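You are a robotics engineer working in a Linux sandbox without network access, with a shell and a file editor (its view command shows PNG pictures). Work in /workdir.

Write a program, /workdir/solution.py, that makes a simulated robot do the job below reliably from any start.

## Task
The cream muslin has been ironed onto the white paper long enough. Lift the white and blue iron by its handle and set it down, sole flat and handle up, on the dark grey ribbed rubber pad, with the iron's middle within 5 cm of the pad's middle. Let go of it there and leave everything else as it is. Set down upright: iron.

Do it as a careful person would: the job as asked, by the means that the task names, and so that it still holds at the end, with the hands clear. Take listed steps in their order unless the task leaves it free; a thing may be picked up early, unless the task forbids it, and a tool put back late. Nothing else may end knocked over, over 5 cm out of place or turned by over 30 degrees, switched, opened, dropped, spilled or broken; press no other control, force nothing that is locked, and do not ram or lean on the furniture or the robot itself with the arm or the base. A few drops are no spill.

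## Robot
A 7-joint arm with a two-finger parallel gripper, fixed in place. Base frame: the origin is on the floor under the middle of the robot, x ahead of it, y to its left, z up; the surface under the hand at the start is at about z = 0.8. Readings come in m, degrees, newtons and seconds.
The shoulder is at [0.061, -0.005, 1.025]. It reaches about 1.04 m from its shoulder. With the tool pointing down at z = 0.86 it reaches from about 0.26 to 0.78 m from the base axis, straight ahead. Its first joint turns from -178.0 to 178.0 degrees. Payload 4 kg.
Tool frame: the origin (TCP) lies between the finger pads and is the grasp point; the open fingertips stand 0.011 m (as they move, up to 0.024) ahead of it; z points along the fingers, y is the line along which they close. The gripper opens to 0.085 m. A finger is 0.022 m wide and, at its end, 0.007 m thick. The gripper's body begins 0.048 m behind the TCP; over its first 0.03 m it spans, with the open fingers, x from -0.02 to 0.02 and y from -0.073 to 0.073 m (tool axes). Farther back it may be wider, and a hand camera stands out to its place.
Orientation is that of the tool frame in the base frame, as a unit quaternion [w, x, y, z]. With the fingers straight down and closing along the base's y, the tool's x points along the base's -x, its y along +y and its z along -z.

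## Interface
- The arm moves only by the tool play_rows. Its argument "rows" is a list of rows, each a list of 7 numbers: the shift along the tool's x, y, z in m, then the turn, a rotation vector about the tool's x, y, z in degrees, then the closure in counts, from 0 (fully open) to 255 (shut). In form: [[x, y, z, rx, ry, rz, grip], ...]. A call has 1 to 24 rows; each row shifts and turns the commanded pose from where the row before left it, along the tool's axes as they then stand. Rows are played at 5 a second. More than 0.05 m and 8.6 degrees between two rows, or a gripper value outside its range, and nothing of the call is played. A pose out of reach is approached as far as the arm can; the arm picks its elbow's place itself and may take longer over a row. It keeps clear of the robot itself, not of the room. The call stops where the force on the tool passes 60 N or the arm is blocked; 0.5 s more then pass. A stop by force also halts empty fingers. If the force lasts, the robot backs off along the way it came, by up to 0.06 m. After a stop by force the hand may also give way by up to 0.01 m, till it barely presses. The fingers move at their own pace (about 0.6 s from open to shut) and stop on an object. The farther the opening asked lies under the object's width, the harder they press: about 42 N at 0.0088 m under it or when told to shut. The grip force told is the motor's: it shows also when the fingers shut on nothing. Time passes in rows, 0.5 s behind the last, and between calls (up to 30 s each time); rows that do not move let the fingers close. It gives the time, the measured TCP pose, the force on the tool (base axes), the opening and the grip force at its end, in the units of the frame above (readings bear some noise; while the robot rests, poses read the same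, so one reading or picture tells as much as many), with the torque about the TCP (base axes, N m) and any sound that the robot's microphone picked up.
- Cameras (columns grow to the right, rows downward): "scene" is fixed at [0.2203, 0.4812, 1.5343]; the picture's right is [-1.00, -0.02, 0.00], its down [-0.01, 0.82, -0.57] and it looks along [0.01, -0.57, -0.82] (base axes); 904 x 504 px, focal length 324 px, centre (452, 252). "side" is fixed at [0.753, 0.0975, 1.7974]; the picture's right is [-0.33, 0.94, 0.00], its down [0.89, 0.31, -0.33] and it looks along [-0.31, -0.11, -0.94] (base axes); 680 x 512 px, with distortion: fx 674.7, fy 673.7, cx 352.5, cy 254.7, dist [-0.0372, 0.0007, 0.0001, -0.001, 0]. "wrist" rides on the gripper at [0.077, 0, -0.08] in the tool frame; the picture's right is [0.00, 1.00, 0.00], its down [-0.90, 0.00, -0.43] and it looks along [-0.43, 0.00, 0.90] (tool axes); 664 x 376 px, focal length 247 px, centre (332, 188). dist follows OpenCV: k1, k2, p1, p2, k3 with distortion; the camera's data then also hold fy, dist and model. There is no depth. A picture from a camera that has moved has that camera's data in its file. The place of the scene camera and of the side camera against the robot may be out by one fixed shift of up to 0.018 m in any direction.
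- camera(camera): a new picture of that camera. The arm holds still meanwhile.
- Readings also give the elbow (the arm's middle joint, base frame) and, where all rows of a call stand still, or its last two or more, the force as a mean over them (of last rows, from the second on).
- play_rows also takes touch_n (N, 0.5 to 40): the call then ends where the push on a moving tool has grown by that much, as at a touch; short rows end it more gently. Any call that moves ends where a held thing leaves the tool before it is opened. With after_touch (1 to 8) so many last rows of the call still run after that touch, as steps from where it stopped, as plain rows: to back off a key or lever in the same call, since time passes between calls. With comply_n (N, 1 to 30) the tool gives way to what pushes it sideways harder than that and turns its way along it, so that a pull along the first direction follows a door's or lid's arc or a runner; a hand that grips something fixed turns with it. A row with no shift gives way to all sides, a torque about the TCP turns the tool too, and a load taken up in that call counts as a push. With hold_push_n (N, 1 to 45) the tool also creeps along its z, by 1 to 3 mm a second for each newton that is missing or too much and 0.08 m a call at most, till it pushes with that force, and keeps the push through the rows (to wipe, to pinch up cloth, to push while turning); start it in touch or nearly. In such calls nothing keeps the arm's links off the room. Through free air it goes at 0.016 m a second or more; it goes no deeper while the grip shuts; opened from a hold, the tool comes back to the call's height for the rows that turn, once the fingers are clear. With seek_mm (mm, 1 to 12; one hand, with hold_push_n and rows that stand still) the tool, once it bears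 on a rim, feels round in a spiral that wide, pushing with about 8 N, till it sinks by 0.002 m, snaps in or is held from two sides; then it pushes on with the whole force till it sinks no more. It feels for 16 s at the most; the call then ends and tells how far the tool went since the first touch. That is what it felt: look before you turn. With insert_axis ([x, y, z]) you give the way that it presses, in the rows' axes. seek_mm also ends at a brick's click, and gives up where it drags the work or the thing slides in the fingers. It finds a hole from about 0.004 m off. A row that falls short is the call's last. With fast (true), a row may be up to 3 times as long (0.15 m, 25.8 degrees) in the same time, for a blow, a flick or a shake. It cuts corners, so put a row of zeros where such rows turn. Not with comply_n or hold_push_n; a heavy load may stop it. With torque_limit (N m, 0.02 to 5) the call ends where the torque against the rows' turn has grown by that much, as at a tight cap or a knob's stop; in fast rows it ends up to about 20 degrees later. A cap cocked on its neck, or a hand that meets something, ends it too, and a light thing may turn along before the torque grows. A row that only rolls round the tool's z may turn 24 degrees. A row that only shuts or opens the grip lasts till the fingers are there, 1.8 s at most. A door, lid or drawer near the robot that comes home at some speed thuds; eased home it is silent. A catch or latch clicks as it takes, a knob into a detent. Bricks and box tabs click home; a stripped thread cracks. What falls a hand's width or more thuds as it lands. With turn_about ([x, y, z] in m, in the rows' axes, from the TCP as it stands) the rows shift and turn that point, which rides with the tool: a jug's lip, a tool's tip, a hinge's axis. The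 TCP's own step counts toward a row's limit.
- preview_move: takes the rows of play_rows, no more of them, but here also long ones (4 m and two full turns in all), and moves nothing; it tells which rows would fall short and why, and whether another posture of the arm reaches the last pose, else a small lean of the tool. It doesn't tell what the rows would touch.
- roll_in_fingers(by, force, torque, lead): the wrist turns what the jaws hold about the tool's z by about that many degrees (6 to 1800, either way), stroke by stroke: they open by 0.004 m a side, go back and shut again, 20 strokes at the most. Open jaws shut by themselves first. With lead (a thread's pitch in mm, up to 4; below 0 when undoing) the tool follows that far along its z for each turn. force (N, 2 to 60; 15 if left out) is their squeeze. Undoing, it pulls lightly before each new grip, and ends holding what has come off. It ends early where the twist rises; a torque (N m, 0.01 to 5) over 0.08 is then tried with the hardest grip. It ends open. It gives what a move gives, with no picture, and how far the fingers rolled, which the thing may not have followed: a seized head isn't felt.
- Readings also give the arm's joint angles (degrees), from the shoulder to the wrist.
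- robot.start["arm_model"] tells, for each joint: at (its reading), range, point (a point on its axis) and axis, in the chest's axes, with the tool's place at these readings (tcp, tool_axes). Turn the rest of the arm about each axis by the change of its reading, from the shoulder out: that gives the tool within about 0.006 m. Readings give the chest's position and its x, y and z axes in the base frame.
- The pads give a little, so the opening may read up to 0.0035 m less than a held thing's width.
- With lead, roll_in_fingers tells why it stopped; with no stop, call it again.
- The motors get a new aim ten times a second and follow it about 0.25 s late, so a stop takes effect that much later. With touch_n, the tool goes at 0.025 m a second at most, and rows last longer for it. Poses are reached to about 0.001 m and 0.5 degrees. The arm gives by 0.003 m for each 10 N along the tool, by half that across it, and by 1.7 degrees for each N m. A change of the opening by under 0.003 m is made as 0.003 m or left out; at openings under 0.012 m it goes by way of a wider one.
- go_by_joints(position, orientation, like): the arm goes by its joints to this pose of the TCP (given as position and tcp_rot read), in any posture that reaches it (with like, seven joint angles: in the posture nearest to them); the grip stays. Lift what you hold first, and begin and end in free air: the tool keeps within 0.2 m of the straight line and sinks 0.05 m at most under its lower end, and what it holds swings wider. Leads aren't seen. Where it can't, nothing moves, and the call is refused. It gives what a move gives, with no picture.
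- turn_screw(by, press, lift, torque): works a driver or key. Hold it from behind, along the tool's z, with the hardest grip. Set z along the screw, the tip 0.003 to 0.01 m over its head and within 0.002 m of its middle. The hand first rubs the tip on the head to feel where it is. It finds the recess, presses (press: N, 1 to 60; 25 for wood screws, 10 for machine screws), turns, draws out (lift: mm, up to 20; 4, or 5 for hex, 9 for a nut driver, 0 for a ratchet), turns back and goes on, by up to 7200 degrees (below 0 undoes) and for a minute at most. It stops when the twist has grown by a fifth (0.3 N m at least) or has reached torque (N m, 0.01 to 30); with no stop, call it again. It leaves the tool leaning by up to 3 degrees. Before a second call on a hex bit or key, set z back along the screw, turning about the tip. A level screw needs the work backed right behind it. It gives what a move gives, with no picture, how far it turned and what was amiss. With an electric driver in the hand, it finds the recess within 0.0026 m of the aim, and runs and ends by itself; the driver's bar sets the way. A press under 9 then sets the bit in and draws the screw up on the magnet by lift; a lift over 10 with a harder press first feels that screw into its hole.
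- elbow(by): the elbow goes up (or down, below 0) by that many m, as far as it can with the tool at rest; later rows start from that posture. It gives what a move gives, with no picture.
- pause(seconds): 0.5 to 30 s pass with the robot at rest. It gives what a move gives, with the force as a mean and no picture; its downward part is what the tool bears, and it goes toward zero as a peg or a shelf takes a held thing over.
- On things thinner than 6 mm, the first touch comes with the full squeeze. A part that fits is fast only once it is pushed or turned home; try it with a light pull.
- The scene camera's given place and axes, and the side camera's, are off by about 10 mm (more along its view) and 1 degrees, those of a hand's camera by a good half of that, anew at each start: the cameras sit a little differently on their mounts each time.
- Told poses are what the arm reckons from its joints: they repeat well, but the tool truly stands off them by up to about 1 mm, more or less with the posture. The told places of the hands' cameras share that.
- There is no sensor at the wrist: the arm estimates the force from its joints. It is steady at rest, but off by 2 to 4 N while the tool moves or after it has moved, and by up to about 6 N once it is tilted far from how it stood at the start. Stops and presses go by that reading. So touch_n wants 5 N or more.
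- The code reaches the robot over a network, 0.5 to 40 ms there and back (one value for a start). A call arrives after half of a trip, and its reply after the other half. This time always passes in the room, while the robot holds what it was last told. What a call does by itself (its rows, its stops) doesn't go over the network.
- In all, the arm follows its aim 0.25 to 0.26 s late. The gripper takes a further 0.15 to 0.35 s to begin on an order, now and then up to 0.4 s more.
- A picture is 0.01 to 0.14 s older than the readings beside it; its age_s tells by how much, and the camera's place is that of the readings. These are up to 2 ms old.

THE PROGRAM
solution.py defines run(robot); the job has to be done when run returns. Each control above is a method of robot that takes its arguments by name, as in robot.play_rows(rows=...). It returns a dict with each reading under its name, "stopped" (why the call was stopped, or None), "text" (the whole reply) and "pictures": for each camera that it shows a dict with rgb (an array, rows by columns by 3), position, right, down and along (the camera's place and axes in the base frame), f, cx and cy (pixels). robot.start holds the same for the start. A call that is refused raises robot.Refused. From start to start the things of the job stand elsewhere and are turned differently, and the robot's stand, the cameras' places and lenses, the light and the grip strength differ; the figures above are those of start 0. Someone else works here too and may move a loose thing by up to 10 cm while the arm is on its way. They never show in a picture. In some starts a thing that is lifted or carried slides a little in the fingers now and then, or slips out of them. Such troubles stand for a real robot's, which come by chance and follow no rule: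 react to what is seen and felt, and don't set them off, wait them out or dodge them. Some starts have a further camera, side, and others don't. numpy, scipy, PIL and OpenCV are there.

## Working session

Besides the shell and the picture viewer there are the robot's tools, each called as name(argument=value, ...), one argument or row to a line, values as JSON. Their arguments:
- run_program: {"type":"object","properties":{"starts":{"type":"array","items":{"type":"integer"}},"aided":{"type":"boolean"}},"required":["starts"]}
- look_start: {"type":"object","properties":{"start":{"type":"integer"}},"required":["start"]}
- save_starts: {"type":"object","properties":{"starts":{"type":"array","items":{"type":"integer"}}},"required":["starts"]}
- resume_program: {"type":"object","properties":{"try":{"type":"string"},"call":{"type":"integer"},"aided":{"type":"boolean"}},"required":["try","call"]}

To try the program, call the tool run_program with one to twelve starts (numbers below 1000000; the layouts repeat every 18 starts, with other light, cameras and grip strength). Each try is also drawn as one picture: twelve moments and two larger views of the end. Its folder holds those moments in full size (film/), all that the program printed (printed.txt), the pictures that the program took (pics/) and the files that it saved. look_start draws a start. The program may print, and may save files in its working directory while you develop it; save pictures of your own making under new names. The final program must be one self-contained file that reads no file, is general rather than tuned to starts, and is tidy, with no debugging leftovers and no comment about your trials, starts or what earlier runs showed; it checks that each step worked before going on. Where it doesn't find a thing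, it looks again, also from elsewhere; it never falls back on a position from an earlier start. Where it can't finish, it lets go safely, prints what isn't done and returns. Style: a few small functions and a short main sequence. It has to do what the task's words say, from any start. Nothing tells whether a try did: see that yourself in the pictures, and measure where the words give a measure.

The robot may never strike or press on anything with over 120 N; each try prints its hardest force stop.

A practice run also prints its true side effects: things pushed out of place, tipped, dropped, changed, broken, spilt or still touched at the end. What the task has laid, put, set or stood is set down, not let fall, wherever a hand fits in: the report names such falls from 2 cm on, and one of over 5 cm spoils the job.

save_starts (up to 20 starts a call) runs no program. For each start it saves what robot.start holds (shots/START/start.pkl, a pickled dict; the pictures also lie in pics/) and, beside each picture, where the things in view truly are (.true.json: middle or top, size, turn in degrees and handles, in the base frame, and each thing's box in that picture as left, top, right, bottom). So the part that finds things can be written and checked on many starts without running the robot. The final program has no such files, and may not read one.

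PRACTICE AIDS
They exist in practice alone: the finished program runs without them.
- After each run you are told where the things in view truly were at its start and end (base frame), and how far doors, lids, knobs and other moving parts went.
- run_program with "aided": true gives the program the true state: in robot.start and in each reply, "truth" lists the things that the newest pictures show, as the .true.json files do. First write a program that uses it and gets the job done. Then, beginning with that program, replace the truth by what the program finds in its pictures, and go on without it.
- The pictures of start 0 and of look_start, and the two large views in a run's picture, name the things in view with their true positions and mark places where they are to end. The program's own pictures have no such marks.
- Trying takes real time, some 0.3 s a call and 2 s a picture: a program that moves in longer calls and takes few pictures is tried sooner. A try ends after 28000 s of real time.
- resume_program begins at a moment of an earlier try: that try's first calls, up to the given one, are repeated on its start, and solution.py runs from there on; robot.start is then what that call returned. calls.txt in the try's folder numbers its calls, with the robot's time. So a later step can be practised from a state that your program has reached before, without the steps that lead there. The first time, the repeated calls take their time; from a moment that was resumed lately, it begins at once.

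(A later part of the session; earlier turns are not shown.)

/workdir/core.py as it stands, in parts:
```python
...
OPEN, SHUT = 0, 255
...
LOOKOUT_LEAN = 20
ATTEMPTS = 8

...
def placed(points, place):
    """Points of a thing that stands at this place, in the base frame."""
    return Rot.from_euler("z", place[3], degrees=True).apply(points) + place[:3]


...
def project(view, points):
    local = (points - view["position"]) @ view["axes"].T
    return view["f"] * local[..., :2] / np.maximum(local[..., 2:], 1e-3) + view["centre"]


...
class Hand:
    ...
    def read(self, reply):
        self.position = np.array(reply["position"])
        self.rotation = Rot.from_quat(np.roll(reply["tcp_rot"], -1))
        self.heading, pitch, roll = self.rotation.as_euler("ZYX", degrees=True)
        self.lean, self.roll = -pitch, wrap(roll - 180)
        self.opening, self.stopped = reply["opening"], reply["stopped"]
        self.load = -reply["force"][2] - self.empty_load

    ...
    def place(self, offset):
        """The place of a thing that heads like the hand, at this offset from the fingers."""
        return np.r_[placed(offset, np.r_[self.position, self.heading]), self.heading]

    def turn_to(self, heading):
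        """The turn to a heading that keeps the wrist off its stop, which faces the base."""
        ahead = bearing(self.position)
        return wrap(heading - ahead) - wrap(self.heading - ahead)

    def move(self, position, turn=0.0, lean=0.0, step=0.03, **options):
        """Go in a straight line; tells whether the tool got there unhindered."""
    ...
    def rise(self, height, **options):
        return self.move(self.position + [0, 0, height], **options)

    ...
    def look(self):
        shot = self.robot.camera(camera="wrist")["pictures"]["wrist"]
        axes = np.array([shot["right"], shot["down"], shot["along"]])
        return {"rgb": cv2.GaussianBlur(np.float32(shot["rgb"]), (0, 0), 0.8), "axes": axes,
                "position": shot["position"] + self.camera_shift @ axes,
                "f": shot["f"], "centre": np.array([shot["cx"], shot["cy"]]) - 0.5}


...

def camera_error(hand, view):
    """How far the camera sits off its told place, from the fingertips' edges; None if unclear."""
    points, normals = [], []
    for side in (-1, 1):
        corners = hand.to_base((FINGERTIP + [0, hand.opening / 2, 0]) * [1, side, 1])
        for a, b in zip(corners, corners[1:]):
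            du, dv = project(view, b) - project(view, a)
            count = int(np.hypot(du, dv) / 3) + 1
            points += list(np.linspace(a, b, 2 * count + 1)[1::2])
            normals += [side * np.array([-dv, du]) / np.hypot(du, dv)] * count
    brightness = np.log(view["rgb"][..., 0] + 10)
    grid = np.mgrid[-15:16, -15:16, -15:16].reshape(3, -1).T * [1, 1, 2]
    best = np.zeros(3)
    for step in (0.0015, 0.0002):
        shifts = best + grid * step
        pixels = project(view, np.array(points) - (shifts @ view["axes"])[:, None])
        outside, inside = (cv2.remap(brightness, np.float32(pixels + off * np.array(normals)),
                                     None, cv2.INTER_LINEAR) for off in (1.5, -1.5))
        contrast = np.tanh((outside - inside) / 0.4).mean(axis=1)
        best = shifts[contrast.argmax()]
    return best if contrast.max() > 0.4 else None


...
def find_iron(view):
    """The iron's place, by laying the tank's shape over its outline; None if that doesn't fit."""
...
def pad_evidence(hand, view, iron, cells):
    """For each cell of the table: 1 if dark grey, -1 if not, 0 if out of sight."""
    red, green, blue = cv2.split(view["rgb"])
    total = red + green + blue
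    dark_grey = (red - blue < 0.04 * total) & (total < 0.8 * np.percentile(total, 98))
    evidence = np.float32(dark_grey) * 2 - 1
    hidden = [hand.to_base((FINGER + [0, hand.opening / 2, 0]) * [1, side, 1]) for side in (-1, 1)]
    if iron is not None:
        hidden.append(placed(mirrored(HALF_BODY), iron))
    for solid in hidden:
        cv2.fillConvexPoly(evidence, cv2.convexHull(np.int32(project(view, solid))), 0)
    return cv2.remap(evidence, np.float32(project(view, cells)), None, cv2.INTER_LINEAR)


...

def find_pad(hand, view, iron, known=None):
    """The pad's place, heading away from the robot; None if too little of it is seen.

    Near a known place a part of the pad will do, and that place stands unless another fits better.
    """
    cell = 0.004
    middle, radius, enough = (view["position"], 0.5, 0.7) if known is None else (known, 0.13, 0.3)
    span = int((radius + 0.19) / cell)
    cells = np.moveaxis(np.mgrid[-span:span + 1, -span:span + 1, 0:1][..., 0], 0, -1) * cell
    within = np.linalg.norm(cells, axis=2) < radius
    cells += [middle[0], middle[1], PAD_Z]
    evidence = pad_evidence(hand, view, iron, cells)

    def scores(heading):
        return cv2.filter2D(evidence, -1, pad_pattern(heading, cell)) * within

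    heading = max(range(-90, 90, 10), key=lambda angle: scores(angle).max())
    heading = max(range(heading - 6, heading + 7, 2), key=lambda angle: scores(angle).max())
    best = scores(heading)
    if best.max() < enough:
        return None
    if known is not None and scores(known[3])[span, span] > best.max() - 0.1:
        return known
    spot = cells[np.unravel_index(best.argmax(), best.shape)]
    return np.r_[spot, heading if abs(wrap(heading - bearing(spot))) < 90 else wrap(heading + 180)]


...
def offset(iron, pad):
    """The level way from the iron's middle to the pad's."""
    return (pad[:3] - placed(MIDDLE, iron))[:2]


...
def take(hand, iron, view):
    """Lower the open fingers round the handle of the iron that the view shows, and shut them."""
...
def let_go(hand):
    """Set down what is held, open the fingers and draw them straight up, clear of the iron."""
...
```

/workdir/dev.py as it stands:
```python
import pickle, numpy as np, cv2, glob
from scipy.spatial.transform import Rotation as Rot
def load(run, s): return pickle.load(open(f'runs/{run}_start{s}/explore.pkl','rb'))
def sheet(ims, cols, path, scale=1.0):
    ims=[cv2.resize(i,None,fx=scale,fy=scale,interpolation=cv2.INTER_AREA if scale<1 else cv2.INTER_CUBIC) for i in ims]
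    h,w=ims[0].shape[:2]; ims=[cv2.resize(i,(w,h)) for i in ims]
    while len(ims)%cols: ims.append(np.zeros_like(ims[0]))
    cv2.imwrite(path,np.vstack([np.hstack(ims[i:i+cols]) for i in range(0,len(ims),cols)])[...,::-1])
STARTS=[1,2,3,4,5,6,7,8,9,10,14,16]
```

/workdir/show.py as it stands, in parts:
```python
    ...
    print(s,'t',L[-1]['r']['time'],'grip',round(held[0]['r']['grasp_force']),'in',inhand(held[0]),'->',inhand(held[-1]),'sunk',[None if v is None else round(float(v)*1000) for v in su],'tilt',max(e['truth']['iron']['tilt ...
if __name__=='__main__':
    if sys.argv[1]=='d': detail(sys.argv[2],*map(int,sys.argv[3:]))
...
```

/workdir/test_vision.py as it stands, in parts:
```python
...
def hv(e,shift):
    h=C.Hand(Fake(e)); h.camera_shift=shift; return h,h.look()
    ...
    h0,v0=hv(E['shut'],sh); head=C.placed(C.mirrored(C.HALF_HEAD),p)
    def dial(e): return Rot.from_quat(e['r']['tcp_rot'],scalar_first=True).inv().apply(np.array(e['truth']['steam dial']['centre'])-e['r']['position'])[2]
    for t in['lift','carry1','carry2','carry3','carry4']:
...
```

View /workdir/tmp_down.png

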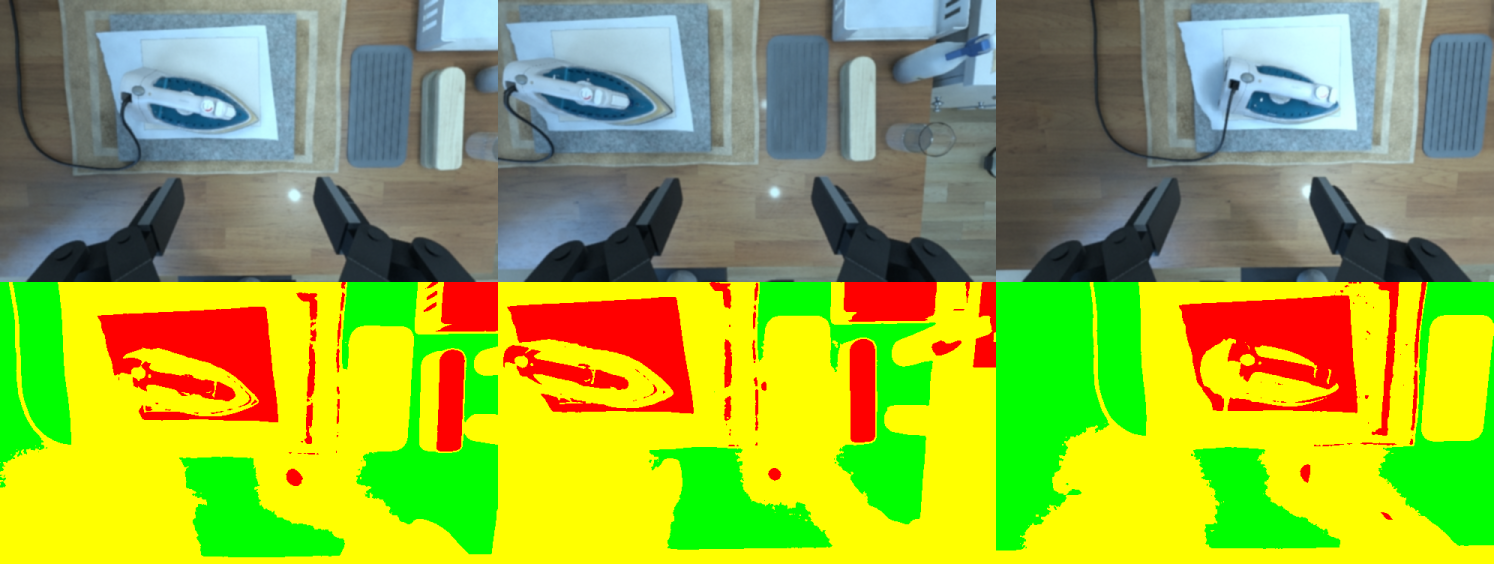

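save_starts(
  starts=[100,101,102,103,104,105,106,107,108,109,110,111,112,113,114,115,116,117,118,119],
)

```text
shots/100: start.pkl, pics/000_scene.true.json, pics/000_wrist.true.json, pics/000_side.true.json
shots/101: start.pkl, pics/000_scene.true.json, pics/000_wrist.true.json, pics/000_side.true.json
shots/102: start.pkl, pics/000_scene.true.json, pics/000_wrist.true.json, pics/000_side.true.json
shots/103: start.pkl, pics/000_scene.true.json, pics/000_wrist.true.json, pics/000_side.true.json
shots/104: start.pkl, pics/000_scene.true.json, pics/000_wrist.true.json, pics/000_side.true.json
shots/105: start.pkl, pics/000_scene.true.json, pics/000_wrist.true.json, pics/000_side.true.json
shots/106: start.pkl, pics/000_scene.true.json, pics/000_wrist.true.json, pics/000_side.true.json
shots/107: start.pkl, pics/000_scene.true.json, pics/000_wrist.true.json, pics/000_side.true.json
shots/108: start.pkl, pics/000_scene.true.json, pics/000_wrist.true.json, pics/000_side.true.json
shots/109: start.pkl, pics/000_scene.true.json, pics/000_wrist.true.json, pics/000_side.true.json
shots/110: start.pkl, pics/000_scene.true.json, pics/000_wrist.true.json, pics/000_side.true.json
shots/111: start.pkl, pics/000_scene.true.json, pics/000_wrist.true.json, pics/000_side.true.json
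shots/112: start.pkl, pics/000_scene.true.json, pics/000_wrist.true.json, pics/000_side.true.json
shots/113: start.pkl, pics/000_scene.true.json, pics/000_wrist.true.json, pics/000_side.true.json
shots/114: start.pkl, pics/000_scene.true.json, pics/000_wrist.true.json, pics/000_side.true.json
shots/115: start.pkl, pics/000_scene.true.json, pics/000_wrist.true.json, pics/000_side.true.json
shots/116: start.pkl, pics/000_scene.true.json, pics/000_wrist.true.json, pics/000_side.true.json
shots/117: start.pkl, pics/000_scene.true.json, pics/000_wrist.true.json, pics/000_side.true.json
shots/118: start.pkl, pics/000_scene.true.json, pics/000_wrist.true.json, pics/000_side.true.json
shots/119: start.pkl, pics/000_scene.true.json, pics/000_wrist.true.json, pics/000_side.true.json
```

save_starts(
  starts=[120,121,122,123,124,125,126,127,128,129,130,131,132,133,134,135,136,137,138,139],
)

```text
shots/120: start.pkl, pics/000_scene.true.json, pics/000_wrist.true.json, pics/000_side.true.json
shots/121: start.pkl, pics/000_scene.true.json, pics/000_wrist.true.json, pics/000_side.true.json
shots/122: start.pkl, pics/000_scene.true.json, pics/000_wrist.true.json, pics/000_side.true.json
shots/123: start.pkl, pics/000_scene.true.json, pics/000_wrist.true.json, pics/000_side.true.json
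shots/124: start.pkl, pics/000_scene.true.json, pics/000_wrist.true.json, pics/000_side.true.json
shots/125: start.pkl, pics/000_scene.true.json, pics/000_wrist.true.json, pics/000_side.true.json
shots/126: start.pkl, pics/000_scene.true.json, pics/000_wrist.true.json, pics/000_side.true.json
shots/127: start.pkl, pics/000_scene.true.json, pics/000_wrist.true.json, pics/000_side.true.json
shots/128: start.pkl, pics/000_scene.true.json, pics/000_wrist.true.json, pics/000_side.true.json
shots/129: start.pkl, pics/000_scene.true.json, pics/000_wrist.true.json, pics/000_side.true.json
shots/130: start.pkl, pics/000_scene.true.json, pics/000_wrist.true.json, pics/000_side.true.json
shots/131: start.pkl, pics/000_scene.true.json, pics/000_wrist.true.json, pics/000_side.true.json
shots/132: start.pkl, pics/000_scene.true.json, pics/000_wrist.true.json, pics/000_side.true.json
shots/133: start.pkl, pics/000_scene.true.json, pics/000_wrist.true.json, pics/000_side.true.json
shots/134: start.pkl, pics/000_scene.true.json, pics/000_wrist.true.json, pics/000_side.true.json
shots/135: start.pkl, pics/000_scene.true.json, pics/000_wrist.true.json, pics/000_side.true.json
shots/136: start.pkl, pics/000_scene.true.json, pics/000_wrist.true.json, pics/000_side.true.json
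shots/137: start.pkl, pics/000_scene.true.json, pics/000_wrist.true.json, pics/000_side.true.json
shots/138: start.pkl, pics/000_scene.true.json, pics/000_wrist.true.json, pics/000_side.true.json
shots/139: start.pkl, pics/000_scene.true.json, pics/000_wrist.true.json, pics/000_side.true.json
```

save_starts(
  starts=[140,141,142,143,144,145,146,147,148,149,150,151,152,153,154,155,156,157,158,159],
)

```text
shots/140: start.pkl, pics/000_scene.true.json, pics/000_wrist.true.json, pics/000_side.true.json
shots/141: start.pkl, pics/000_scene.true.json, pics/000_wrist.true.json, pics/000_side.true.json
shots/142: start.pkl, pics/000_scene.true.json, pics/000_wrist.true.json, pics/000_side.true.json
shots/143: start.pkl, pics/000_scene.true.json, pics/000_wrist.true.json, pics/000_side.true.json
shots/144: start.pkl, pics/000_scene.true.json, pics/000_wrist.true.json, pics/000_side.true.json
shots/145: start.pkl, pics/000_scene.true.json, pics/000_wrist.true.json, pics/000_side.true.json
shots/146: start.pkl, pics/000_scene.true.json, pics/000_wrist.true.json, pics/000_side.true.json
shots/147: start.pkl, pics/000_scene.true.json, pics/000_wrist.true.json, pics/000_side.true.json
shots/148: start.pkl, pics/000_scene.true.json, pics/000_wrist.true.json, pics/000_side.true.json
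shots/149: start.pkl, pics/000_scene.true.json, pics/000_wrist.true.json, pics/000_side.true.json
shots/150: start.pkl, pics/000_scene.true.json, pics/000_wrist.true.json, pics/000_side.true.json
shots/151: start.pkl, pics/000_scene.true.json, pics/000_wrist.true.json, pics/000_side.true.json
shots/152: start.pkl, pics/000_scene.true.json, pics/000_wrist.true.json, pics/000_side.true.json
shots/153: start.pkl, pics/000_scene.true.json, pics/000_wrist.true.json, pics/000_side.true.json
shots/154: start.pkl, pics/000_scene.true.json, pics/000_wrist.true.json, pics/000_side.true.json
shots/155: start.pkl, pics/000_scene.true.json, pics/000_wrist.true.json, pics/000_side.true.json
shots/156: start.pkl, pics/000_scene.true.json, pics/000_wrist.true.json, pics/000_side.true.json
shots/157: start.pkl, pics/000_scene.true.json, pics/000_wrist.true.json, pics/000_side.true.json
shots/158: start.pkl, pics/000_scene.true.json, pics/000_wrist.true.json, pics/000_side.true.json
shots/159: start.pkl, pics/000_scene.true.json, pics/000_wrist.true.json, pics/000_side.true.json
```

save_starts(
  starts=[160,161,162,163,164,165,166,167,168,169,170,171,172,173,174,175,176,177,178,179],
)

```text
shots/160: start.pkl, pics/000_scene.true.json, pics/000_wrist.true.json, pics/000_side.true.json
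shots/161: start.pkl, pics/000_scene.true.json, pics/000_wrist.true.json, pics/000_side.true.json
shots/162: start.pkl, pics/000_scene.true.json, pics/000_wrist.true.json, pics/000_side.true.json
shots/163: start.pkl, pics/000_scene.true.json, pics/000_wrist.true.json, pics/000_side.true.json
shots/164: start.pkl, pics/000_scene.true.json, pics/000_wrist.true.json, pics/000_side.true.json
shots/165: start.pkl, pics/000_scene.true.json, pics/000_wrist.true.json, pics/000_side.true.json
shots/166: start.pkl, pics/000_scene.true.json, pics/000_wrist.true.json, pics/000_side.true.json
shots/167: start.pkl, pics/000_scene.true.json, pics/000_wrist.true.json, pics/000_side.true.json
shots/168: start.pkl, pics/000_scene.true.json, pics/000_wrist.true.json, pics/000_side.true.json
shots/169: start.pkl, pics/000_scene.true.json, pics/000_wrist.true.json, pics/000_side.true.json
shots/170: start.pkl, pics/000_scene.true.json, pics/000_wrist.true.json, pics/000_side.true.json
shots/171: start.pkl, pics/000_scene.true.json, pics/000_wrist.true.json, pics/000_side.true.json
shots/172: start.pkl, pics/000_scene.true.json, pics/000_wrist.true.json, pics/000_side.true.json
shots/173: start.pkl, pics/000_scene.true.json, pics/000_wrist.true.json, pics/000_side.true.json
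shots/174: start.pkl, pics/000_scene.true.json, pics/000_wrist.true.json, pics/000_side.true.json
shots/175: start.pkl, pics/000_scene.true.json, pics/000_wrist.true.json, pics/000_side.true.json
shots/176: start.pkl, pics/000_scene.true.json, pics/000_wrist.true.json, pics/000_side.true.json
shots/177: start.pkl, pics/000_scene.true.json, pics/000_wrist.true.json, pics/000_side.true.json
shots/178: start.pkl, pics/000_scene.true.json, pics/000_wrist.true.json, pics/000_side.true.json
shots/179: start.pkl, pics/000_scene.true.json, pics/000_wrist.true.json, pics/000_side.true.json
```

save_starts(
  starts=[180,181,182,183,184,185,186,187,188,189,190,191,192,193,194,195,196,197,198,199],
)

```text
shots/180: start.pkl, pics/000_scene.true.json, pics/000_wrist.true.json, pics/000_side.true.json
shots/181: start.pkl, pics/000_scene.true.json, pics/000_wrist.true.json, pics/000_side.true.json
shots/182: start.pkl, pics/000_scene.true.json, pics/000_wrist.true.json, pics/000_side.true.json
shots/183: start.pkl, pics/000_scene.true.json, pics/000_wrist.true.json, pics/000_side.true.json
shots/184: start.pkl, pics/000_scene.true.json, pics/000_wrist.true.json, pics/000_side.true.json
shots/185: start.pkl, pics/000_scene.true.json, pics/000_wrist.true.json, pics/000_side.true.json
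shots/186: start.pkl, pics/000_scene.true.json, pics/000_wrist.true.json, pics/000_side.true.json
shots/187: start.pkl, pics/000_scene.true.json, pics/000_wrist.true.json, pics/000_side.true.json
shots/188: start.pkl, pics/000_scene.true.json, pics/000_wrist.true.json, pics/000_side.true.json
shots/189: start.pkl, pics/000_scene.true.json, pics/000_wrist.true.json, pics/000_side.true.json
shots/190: start.pkl, pics/000_scene.true.json, pics/000_wrist.true.json, pics/000_side.true.json
shots/191: start.pkl, pics/000_scene.true.json, pics/000_wrist.true.json, pics/000_side.true.json
shots/192: start.pkl, pics/000_scene.true.json, pics/000_wrist.true.json, pics/000_side.true.json
shots/193: start.pkl, pics/000_scene.true.json, pics/000_wrist.true.json, pics/000_side.true.json
shots/194: start.pkl, pics/000_scene.true.json, pics/000_wrist.true.json, pics/000_side.true.json
shots/195: start.pkl, pics/000_scene.true.json, pics/000_wrist.true.json, pics/000_side.true.json
shots/196: start.pkl, pics/000_scene.true.json, pics/000_wrist.true.json, pics/000_side.true.json
shots/197: start.pkl, pics/000_scene.true.json, pics/000_wrist.true.json, pics/000_side.true.json
shots/198: start.pkl, pics/000_scene.true.json, pics/000_wrist.true.json, pics/000_side.true.json
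shots/199: start.pkl, pics/000_scene.true.json, pics/000_wrist.true.json, pics/000_side.true.json
```

```bash
cd /workdir && cat > t8.py <<'E'
from dev import *
ims=[]
for s in range(100,200):
    S=pickle.load(open(f'shots/{s}/start.pkl','rb')); im=S['pictures']['wrist']['rgb'].copy(); cv2.putText(im,str(s),(5,370),0,2,(255,255,0),4); ims.append(im)
sheet(ims,10,'tmp_down.png',0.27)
E
python3 t8.py; python3 -c "
import json;d=json.load(open('shots/100/pics/000_wrist.true.json'));print(type(d));print(str(d)[:700])"
```

```text
<class 'dict'>
{'time_s': 0.0, 'things': [{'name': 'iron', 'centre': [0.607, 0.162, 0.88], 'size': [0.283, 0.122, 0.126], 'yaw': -103.0, 'tilt': 0, 'foot_top_z': [0.817, 0.943], 'handles': [[0.61, 0.175, 0.93]], 'box': [447, 208, 664, 322]}, {'name': 'silicone iron rest', 'top': [0.605, -0.275, 0.806], 'size': [0.15, 0.3], 'yaw': -90.0}, {'name': 'spray button', 'centre': [0.593, 0.1, 0.943], 'handles': [[0.593, 0.1, 0.949]], 'moves': 'slides', 'axis': [0.0, 0.0, -1.0], 'now': -0.0, 'shut_open': [0.0, 0.005], 'box': [546, 290, 570, 311]}, {'name': 'filler flap', 'centre': [0.59, 0.088, 0.914], 'handles': [[0.587, 0.076, 0.906]], 'moves': 'turns', 'axis': [-0.98, 0.22, 0.0], 'pivot': [0.59, 0.087, 0.931], '
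```

View /workdir/tmp_down.png

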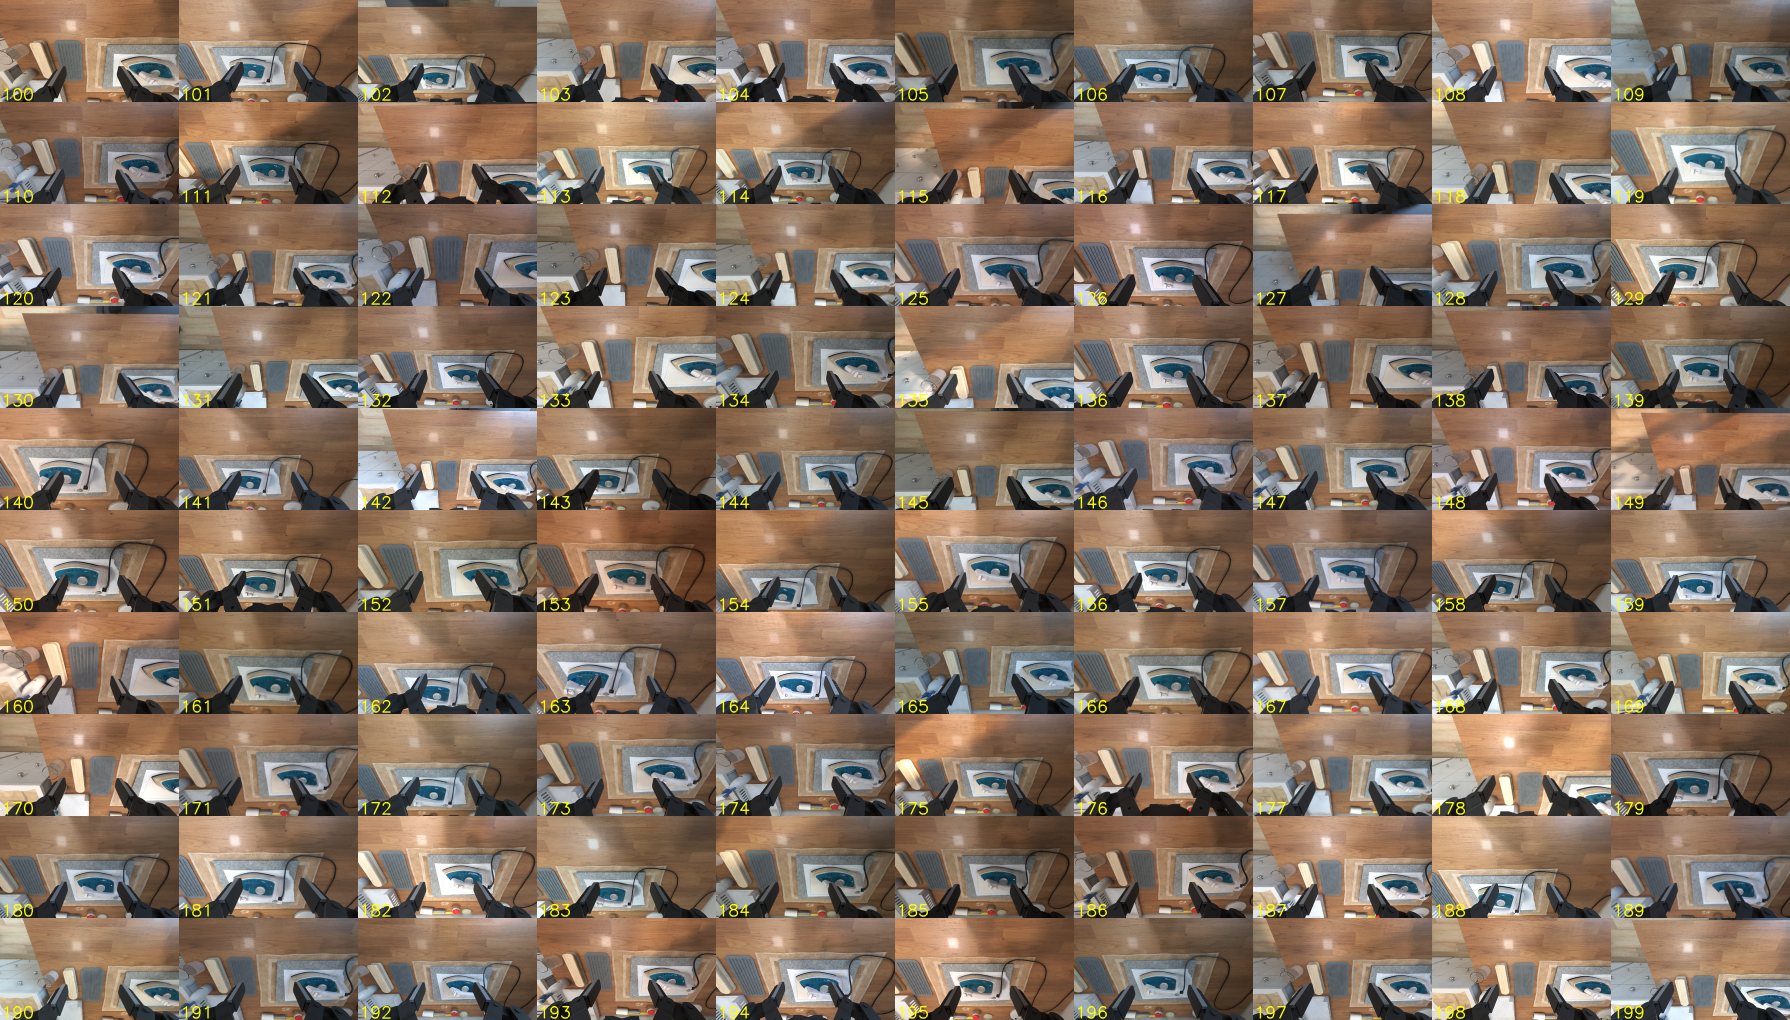

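```bash
cd /workdir && cat > data.py <<'E'
from test_vision import *
import re, json, os
def start_entry(s):
    S=pickle.load(open(f'shots/{s}/start.pkl','rb')); T={}
    for t in json.load(open(f'shots/{s}/pics/000_wrist.true.json'))['things']: T.setdefault(t['name'],t)
    return dict(r=S,pic=S['pictures']['wrist'],truth=T,tag='camera')
def runs(pat='00[5-9]'):
    for d in sorted(glob.glob(f'runs/{pat}_start*')):
        run,s=re.match(r'runs/(\d+)_start(\d+)',d).groups()
        if not os.path.exists(d+'/explore.pkl'): continue
        L=load(run,s); sh=[v for e in L for n,v in e.get('found',[]) if n=='camera_error'][-1]
        yield run,int(s),sh,L
def padof(T):
    t=T['silicone iron rest']; return np.r_[t.get('top',t.get('centre'))[:2],C.PAD_Z,0]
def sample(v,pts):
    px=C.project(v,np.array(pts)); h,w=v['rgb'].shape[:2]; ok=(px[:,0]>3)&(px[:,0]<w-4)&(px[:,1]>3)&(px[:,1]<h-4)
    if ok.sum()<len(pts)/3: return np.full(3,np.nan)
    px=px[ok].astype(int); return np.median(v['rgb'][px[:,1],px[:,0]],axis=0)
def grid(x0,x1,y0,y1,z): return [[x,y,z] for x in np.linspace(x0,x1,7) for y in np.linspace(y0,y1,5)]
E
cat > t9.py <<'E'
from data import *
np.set_printoptions(precision=3)
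def warm(c): return (c[0]-c[2])/c.sum()
rows=[];tags=[]
def add(tag,v,pad):
    x,y=pad[:2]; rgb=v['rgb']; tot=rgb.sum(2)
    p=sample(v,grid(x-.12,x+.05,y-.04,y+.04,.807)); w=sample(v,grid(x-.22,x-.18,y-.08,y+.08,.8)); t=sample(v,grid(x-.12,x+.05,y+.11,y+.14,.803))
    hi=rgb[(tot>np.percentile(tot,95))].mean(0); mean=rgb.mean((0,1))
    rows.append([warm(p),warm(w),warm(t),warm(hi),warm(mean),warm(p/hi),warm(w/hi),warm(t/hi),p.sum()/np.percentile(tot,98),hi.mean()/1000]); tags.append(tag)
def report():
    R=np.array(rows); print('   pad   wood  towel   hi   mean  | pad/hi wood/hi towel/hi | padbright hi')
    for q in(0,2,10,50,90,98,100): print(q,np.nanpercentile(R,q,axis=0))
    rows.clear(); tags.clear()
for s in list(range(18))+list(range(100,200)):
    e=start_entry(s); add(s,hv(e,np.zeros(3))[1],padof(e['truth']))
report()
for run,s,sh,L in runs():
    e=[e for e in L if e['tag']=='camera'][0]; add(s,hv(e,sh)[1],padof(L[-1]['truth']))
report()
for run,s,sh,L in runs():
    pad=padof(L[-1]['truth'])
    for e in L:
        if e['tag']=='camera' and e['r']['opening']<0.05 and 0.15<e['r']['position'][1]-pad[1]<0.3: add(s,hv(e,sh)[1],pad)
report()
E
python3 t9.py
```

```text
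   pad   wood  towel   hi   mean  | pad/hi wood/hi towel/hi | padbright hi
0 [-0.088  0.093  0.047 -0.047  0.025 -0.14   0.106  0.022  0.363  0.166]
2 [-0.083  0.104  0.082 -0.036  0.051 -0.084  0.111  0.056  0.397  0.172]
10 [-0.066  0.128  0.095 -0.017  0.071 -0.068  0.128  0.084  0.43   0.182]
50 [-0.042  0.179  0.121  0.007  0.093 -0.045  0.173  0.117  0.469  0.204]
90 [-0.008  0.218  0.146  0.042  0.128 -0.03   0.204  0.136  0.521  0.231]
98 [ 0.006  0.256  0.165  0.065  0.154 -0.026  0.219  0.141  0.583  0.246]
100 [ 0.051  0.276  0.214  0.097  0.193 -0.02   0.222  0.153  0.6    0.247]
   pad   wood  towel   hi   mean  | pad/hi wood/hi towel/hi | padbright hi
0 [-0.157  0.053  0.005 -0.099 -0.043 -0.075  0.144  0.099  0.405  0.162]
2 [-0.119  0.099  0.051 -0.068 -0.003 -0.073  0.145  0.104  0.409  0.171]
10 [-0.072  0.144  0.101 -0.026  0.043 -0.062  0.151  0.111  0.422  0.182]
50 [-0.042  0.167  0.128  0.001  0.075 -0.041  0.164  0.131  0.464  0.204]
90 [-0.019  0.19   0.152  0.024  0.096 -0.031  0.183  0.142  0.495  0.233]
98 [ 0.     0.196  0.159  0.032  0.108 -0.027  0.202  0.15   0.523  0.252]
100 [ 0.006  0.2    0.163  0.033  0.116 -0.025  0.203  0.159  0.548  0.254]
   pad   wood  towel   hi   mean  | pad/hi wood/hi towel/hi | padbright hi
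0 [-0.091 -0.078 -0.298 -0.058 -0.033 -0.106 -0.03  -0.266  0.291  0.172]
2 [-0.082 -0.036 -0.247 -0.053 -0.024 -0.094 -0.007 -0.214  0.324  0.177]
10 [-0.069  0.037 -0.006 -0.034 -0.004 -0.064  0.043 -0.003  0.386  0.19 ]
50 [-0.041  0.157  0.12  -0.001  0.023 -0.037  0.153  0.122  0.445  0.213]
90 [-0.016  0.18   0.149  0.02   0.051 -0.009  0.188  0.15   0.491  0.235]
98 [0.002 0.198 0.158 0.03  0.065 0.001 0.21  0.18  0.541 0.253]
100 [0.003 0.21  0.164 0.039 0.066 0.008 0.223 0.192 0.558 0.253]
```

```bash
cd /workdir && python3 - <<'E'
s=open('core.py').read()
s=s.replace('''        return {"rgb": cv2.GaussianBlur(np.float32(shot["rgb"]), (0, 0), 0.8), "axes": axes,
''','''        return {"rgb": white_balanced(shot["rgb"]), "axes": axes,
''')
s=s.replace('''def camera_error(hand, view):''','''def white_balanced(rgb):
    """The picture smoothed a little, with its whitest parts brought to an even light grey."""
    rgb = cv2.GaussianBlur(np.float32(rgb), (0, 0), 0.8)
    whiteness = rgb.min(axis=2)
    return rgb * 200 / (rgb[whiteness >= np.percentile(whiteness, 95)].mean(axis=0) + 1)


def camera_error(hand, view):''')
s=s.replace("(red - blue < 0.04 * total) & (total < 0.8 * np.percentile(total, 98))","(red - blue < 0.03 * total) & (total < 470)")
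open('core.py','w').write(s)
E
python3 t9.py | cut -c1-100 | awk 'NR<=16'
cat > t10.py <<'E'
from data import *
from multiprocessing import Pool
src=open('core.py').read().replace("    if best.max() < enough:","    SC.append(best.max())\n    if best.max() < enough:").replace("    return best if contrast","    SC.append(contrast.max())\n    return best if contrast")
SC=[]; G={'SC':SC}; exec(src,G); cv2.setNumThreads(1)
def one(s):
    e=start_entry(s); SC.clear(); sh=G['camera_error'](*hv(e,np.zeros(3)))
    if sh is None: return s,None,SC[0]
    h,v=hv(e,sh); pad=padof(e['truth']); T=e['truth']['iron']; ir=np.r_[T['handles'][0],T['yaw']]
    px=C.project(v,C.placed(np.array([[.15,.075,0],[-.15,.075,0],[.15,-.075,0],[-.15,-.075,0]]),pad)); vis=((px>0)&(px<[664,376])).all()
    p=G['find_pad'](h,v,ir)
    return s,vis,np.round(SC,2).tolist(),None if p is None else np.round([*(1000*(p-pad)[:2]),p[3]]).tolist()
if __name__=='__main__':
    R=Pool(8).map(one,list(range(18))+list(range(100,200)))
    print('calib fail',[r for r in R if r[1] is None]); R=[r for r in R if r[1] is not None]
    print('calib contrast',np.percentile([r[2][0] for r in R],[0,5,50])*100)
    print('visible',sum(r[1] for r in R),'missed',[r for r in R if r[1] and r[3] is None])
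    print('scores',np.percentile([r[2][1] for r in R if r[1]],[0,5,20,50])*100)
    print('bad',[r for r in R if r[3] is not None and (np.hypot(*r[3][:2])>22 or abs(r[3][2])>4)])
E
nproc; time python3 t10.py
```

```text
   pad   wood  towel   hi   mean  | pad/hi wood/hi towel/hi | padbright hi
0 [-0.124  0.107  0.032 -0.027  0.036 -0.138  0.106  0.024  0.363  0.199]
2 [-0.068  0.119  0.07  -0.009  0.053 -0.083  0.111  0.057  0.397  0.199]
10 [-0.058  0.135  0.1   -0.     0.077 -0.068  0.128  0.084  0.43   0.199]
50 [-0.037  0.182  0.123  0.008  0.097 -0.045  0.173  0.117  0.469  0.2  ]
90 [-0.023  0.212  0.141  0.02   0.112 -0.03   0.204  0.136  0.521  0.201]
98 [-0.014  0.229  0.146  0.033  0.127 -0.025  0.219  0.141  0.584  0.203]
100 [-0.013  0.239  0.151  0.039  0.136 -0.02   0.222  0.152  0.599  0.203]
   pad   wood  towel   hi   mean  | pad/hi wood/hi towel/hi | padbright hi
0 [-0.084  0.132  0.083 -0.023  0.034 -0.075  0.144  0.099  0.405  0.199]
2 [-0.078  0.137  0.095 -0.016  0.042 -0.073  0.145  0.103  0.409  0.199]
10 [-0.068  0.147  0.107 -0.005  0.062 -0.062  0.151  0.111  0.422  0.199]
50 [-0.042  0.166  0.131  0.     0.075 -0.042  0.164  0.131  0.465  0.199]
90 [-0.028  0.186  0.143  0.007  0.086 -0.031  0.183  0.142  0.495  0.2  ]
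98 [-0.019  0.195  0.15   0.012  0.092 -0.027  0.202  0.15   0.523  0.202]
100 [-0.017  0.199  0.154  0.018  0.093 -0.024  0.203  0.158  0.548  0.202]
2
calib fail []
calib contrast [55.  68.7 90. ]
visible 91 missed [(4, np.True_, [0.699999988079071, 0.550000011920929], None), (7, np.True_, [0.7099999785423279, 0.6700000166893005], None), (9, np.True_, [0.8199999928474426, 0.46000000834465027], None), (10, np.True_, [0.8100000023841858, 0.3700000047683716], None), (11, np.True_, [0.8299999833106995, 0.5899999737739563], None), (12, np.True_, [0.8299999833106995, 0.6200000047683716], None), (13, np.True_, [0.9300000071525574, 0.699999988079071], None), (14, np.True_, [0.9100000262260437, 0.6299999952316284], None), (16, np.True_, [0.75, 0.5600000023841858], None), (100, np.True_, [0.8899999856948853, 0.699999988079071], None), (102, np.True_, [0.9100000262260437, 0.3199999928474426], None), (105, np.True_, [0.8199999928474426, 0.550000011920929], None), (107, np.True_, [0.8100000023841858, 0.6000000238418579], None), (111, np.True_, [0.8199999928474426, 0.6499999761581421], None), (113, np.True_, [0.7099999785423279, 0.47999998927116394], None), (114, np.True_, [0.9399999976158142, 0.47999998927116394], None), (115, np.True_, [0.949999988079071, 0.6600000262260437], None), (117, np.True_, [0.7599999904632568, 0.4000000059604645], None), (120, np.True_, [0.8999999761581421, 0.699999988079071], None), (125, np.True_, [0.8100000023841858, 0.6499999761581421], None), (128, np.True_, [0.8199999928474426, 0.6299999952316284], None), (132, np.True_, [0.8600000143051147, 0.5], None), (136, np.True_, [0.7400000095367432, 0.6899999976158142], None), (144, np.True_, [0.6700000166893005, 0.49000000953674316], None), (146, np.True_, [0.8100000023841858, 0.6899999976158142], None), (147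, np.True_, [0.8199999928474426, 0.6299999952316284], None), (152, np.True_, [0.75, 0.47999998927116394], None), (167, np.True_, [0.8299999833106995, 0.5699999928474426], None), (171, np.True_, [0.8100000023841858, 0.5600000023841858], None), (173, np.True_, [0.9200000166893005, 0.6399999856948853], None), (175, np.True_, [0.9399999976158142, 0.5799999833106995], None), (176, np.True_, [0.9100000262260437, 0.5799999833106995], None), (178, np.True_, [0.9399999976158142, 0.6299999952316284], None), (184, np.True_, [0.8199999928474426, 0.6100000143051147], None), (189, np.True_, [0.7099999785423279, 0.550000011920929], None), (191, np.True_, [0.8600000143051147, 0.6499999761581421], None), (192, np.True_, [0.7300000190734863, 0.5600000023841858], None), (193, np.True_, [0.8999999761581421, 0.6800000071525574], None)]
scores [32. 48. 59. 74.]
bad []
real	0m48.584s
user	1m13.801s
sys	0m19.540s
```

```bash
cd /workdir && cat > t11.py <<'E'
from data import *
from multiprocessing import Pool
src=open('core.py').read().replace("    if best.max() < enough:","    SC.append(best.max())\n    if best.max() < enough:")
SC=[]; G={'SC':SC}; exec(src,G); cv2.setNumThreads(1)
def one(a):
    run,s,sh,L=a; cams=[e for e in L if e['tag']=='camera']; pad=padof(L[-1]['truth']); out=f'{s:3d} '
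    sh2=C.camera_error(*hv(cams[0],np.zeros(3))); d=np.abs(sh2-sh).max()*1000; sh=sh2
    h,v=hv(cams[0],sh); ir=C.find_iron(v); p=G['find_pad'](h,v,ir)
    out+=f'{d:.0f} pad {SC[-1]:.2f} {None if p is None else np.round([*(1000*(p-pad)[:2]),p[3]]).astype(int)} '
    for e in cams:
        h,v=hv(e,sh)
        if abs(h.lean-10)<2 and e['truth']['iron']['tilt']<2:
            ir=C.find_iron(v); out+=f"{np.round(err(ir,e['truth'])).astype(int) if ir is not None else None}"
            if np.linalg.norm(C.offset(ir,pad))<0.1: q=G['find_pad'](h,v,ir,p); out+=f" {SC[-1]:.2f} {'same' if q is p else q}"
            elif len(out)>70: continue
        elif e['r']['opening']<0.05 and p is not None:
            q=G['find_pad'](h,v,h.place(-C.GRIP),p); out+='-' if q is None else '=' if q is p else str(np.round(1000*(q-pad)[:2]))
    return out[:170]
if __name__=='__main__':
    R={a[1]:a for a in runs(sys.argv[1])}
    for o in Pool(2).map(one,list(R.values())): print(o)
E
time python3 t11.py '00[5-7]'
```

```text
 10 0 pad 0.86 [2 1 0] [1 0 0 0]-----==---[0 0 0 0] 0.50 same
 14 0 pad 0.87 [-2  6  0] [ 0  4  2 -1]----====--[ 1  2  2 -1] 0.48 same
  2 0 pad 0.84 [-7  7  0] [-4 -2  0 -1]----===---[-1  1 -1 -1] 0.51 same
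  9 0 pad 0.94 [1 0 0] [0 1 1 0]----====--[ 1 -1  1  0] 0.52 same
 11 0 pad 0.91 [4 7 2] [-1 -2 -1  0]----===---[ 0  0 -1  1] 0.40 same
 12 0 pad 0.83 [-9  8  0] [-3 -2 -1  0]----[-3  1 -1  0]--===--[-2  2 -1  1] 0.49 same
 13 0 pad 0.91 [-6  2  0] [ 0 -1  3  0]----====--[0 0 3 0] 0.53 [ 0.6 -0.3  0.8  0. ]
 15 0 pad 0.94 [ 1 -2  0] [ 2 -3  0  0]----====--[ 2 -2  0  0] 0.52 same
 17 0 pad 0.91 [3 9 0] [1 3 1 0]----====--[1 0 1 0] 0.50 [ 0.6 -0.3  0.8 -2. ]
 18 0 pad 0.89 [3 3 0] [-1 -2  0  0]-----===--[0 0 0 0] 0.52 same
 19 0 pad 0.92 [-3 -1 -2] [-1 -4  0  0]----====--[ 0 -1  1  0] 0.48 same
 20 0 pad 0.92 [-2  1  0] [-1  0  3 -1]----====--[ 1 -1  2  0] 0.51 same
 21 0 pad 0.85 [-10   7   0] [-2  1  0  0]-----===--[-1  1 -1  0] 0.51 same
 22 0 pad 0.92 [3 5 0] [ 2 -1  1  0]----====--[2 0 1 0] 0.51 same
 23 0 pad 0.87 [0 2 0] [-2  0 -2  0]----====--[ 0 -1 -1  0] 0.51 same
 24 0 pad 0.88 [-1 -3  0] [ 3 -2  1  0]----====--[ 2 -1  1  0] 0.47 same
 25 0 pad 0.93 [1 3 0] [ 2 -1  3  0]----====--[0 1 3 0] 0.50 same
 26 0 pad 0.88 [ 0 -1  0] [ 1  1  1 -1]----====--[ 2 -1  0 -1] 0.48 same
 27 0 pad 0.92 [-4  9  0] [-2  0  1  0]--[-2  1  2  0]----===--[ 1  2  2 -1] 0.45 [ 0.6 -0.3  0.8 -2. ]
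 28 0 pad 0.89 [ 4 -4  0] [ 2 -2  0  0]--[ 2 -1  1 -1]-[ 2 -1  1 -1]--[ 3  0  0 -1][ 3 -1  1 -1]---===--[ 3 -1  1 -1] 0.51 same
 29 0 pad 0.89 [0 9 2] 
 30 0 pad 0.94 [5 5 0] [ 1 -3  0  0]----====--[2 0 0 0] 0.51 same
 31 0 pad 0.95 [-4  3  0] [-2  0  1 -1]----====--[ 1 -1  2 -1] 0.50 same
 32 0 pad 0.89 [-1  2  0] [-1 -3  0  0]----======--[0 0 1 0] 0.43 same
 33 0 pad 0.90 [6 5 0] [ 0 -1  1  0]-----===--[3 0 1 0] 0.52 same
 34 0 pad 0.88 [1 9 0] [1 2 0 0]----====--[ 1  0  0 -1] 0.49 [ 0.6 -0.3  0.8 -2. ]
real	0m31.394s
user	0m48.994s
sys	0m7.283s
```

```bash
cd /workdir && sed -i 's/^ATTEMPTS = 8/ATTEMPTS = 12/' core.py && cat > inject.py <<'E'

# ---- fault injection (development only)
_find_pad, _inspect, _get_ready = find_pad, inspect, get_ready
_state = dict(mode=None, blind=True, shifted=False)
def get_ready(hand):
    _state['mode'] = MODES[round(hand.position[0], 2)]
    print('mode', _state['mode'])
    _get_ready(hand)
    if _state['mode'] == 'reach':
        print(hand.move([0.80, -0.2, 1.12]), hand.position, hand.lean, hand.stopped)
        print(hand.move([0.5, -0.1, 1.12]), hand.position, hand.lean, hand.stopped)
def find_pad(hand, view, iron, known=None):
    m = _state['mode']; out = _find_pad(hand, view, iron, known)
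    if known is None and out is not None and m in ('stale', 'blind', 'blind2'):
        return out + {'stale': [-0.07, -0.07, 0, 20], 'blind': [-0.06, 0.07, 0, 12], 'blind2': [0.09, 0.03, 0, -8]}[m]
    if m in ('blind', 'blind2') and _state['blind']:
        if hand.grip == SHUT: return None
        _state['blind'] = False
    return out
def inspect(hand, iron):
    iron, view = _inspect(hand, iron)
    if _state['mode'] in ('iron', 'reach') and not _state['shifted']:
        _state['shifted'] = True
        take(hand, iron, view); hand.rise(0.015)
        hand.move(hand.position + ([0.07, 0.05, 0] if _state['mode'] == 'iron' else [0, -0.025, 0]), 15 if _state['mode'] == 'iron' else 0); let_go(hand)
        hand.move(placed([0.035, 0, 0.10], iron), hand.turn_to(iron[3]), lean=10)
    return iron, view
E
python3 - <<'E'
import pickle
ms=['stale','blind','blind2','iron','reach']; M={}; S=[]
for s in range(100,130):
    k=round(pickle.load(open(f'/workdir/shots/{s}/start.pkl','rb'))['position'][0],2)
    if k not in M and len(M)<5: M[k]=ms[len(M)]; S.append(s)
print(M,S); open('/workdir/modes.py','w').write(f'\nMODES={M}\n')
E
cat core.py modes.py inject.py devwrap.py > solution.py
```

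```text
{0.43: 'stale', 0.4: 'blind', 0.3: 'blind2', 0.41: 'iron', 0.42: 'reach'} [100, 101, 102, 103, 104]
```

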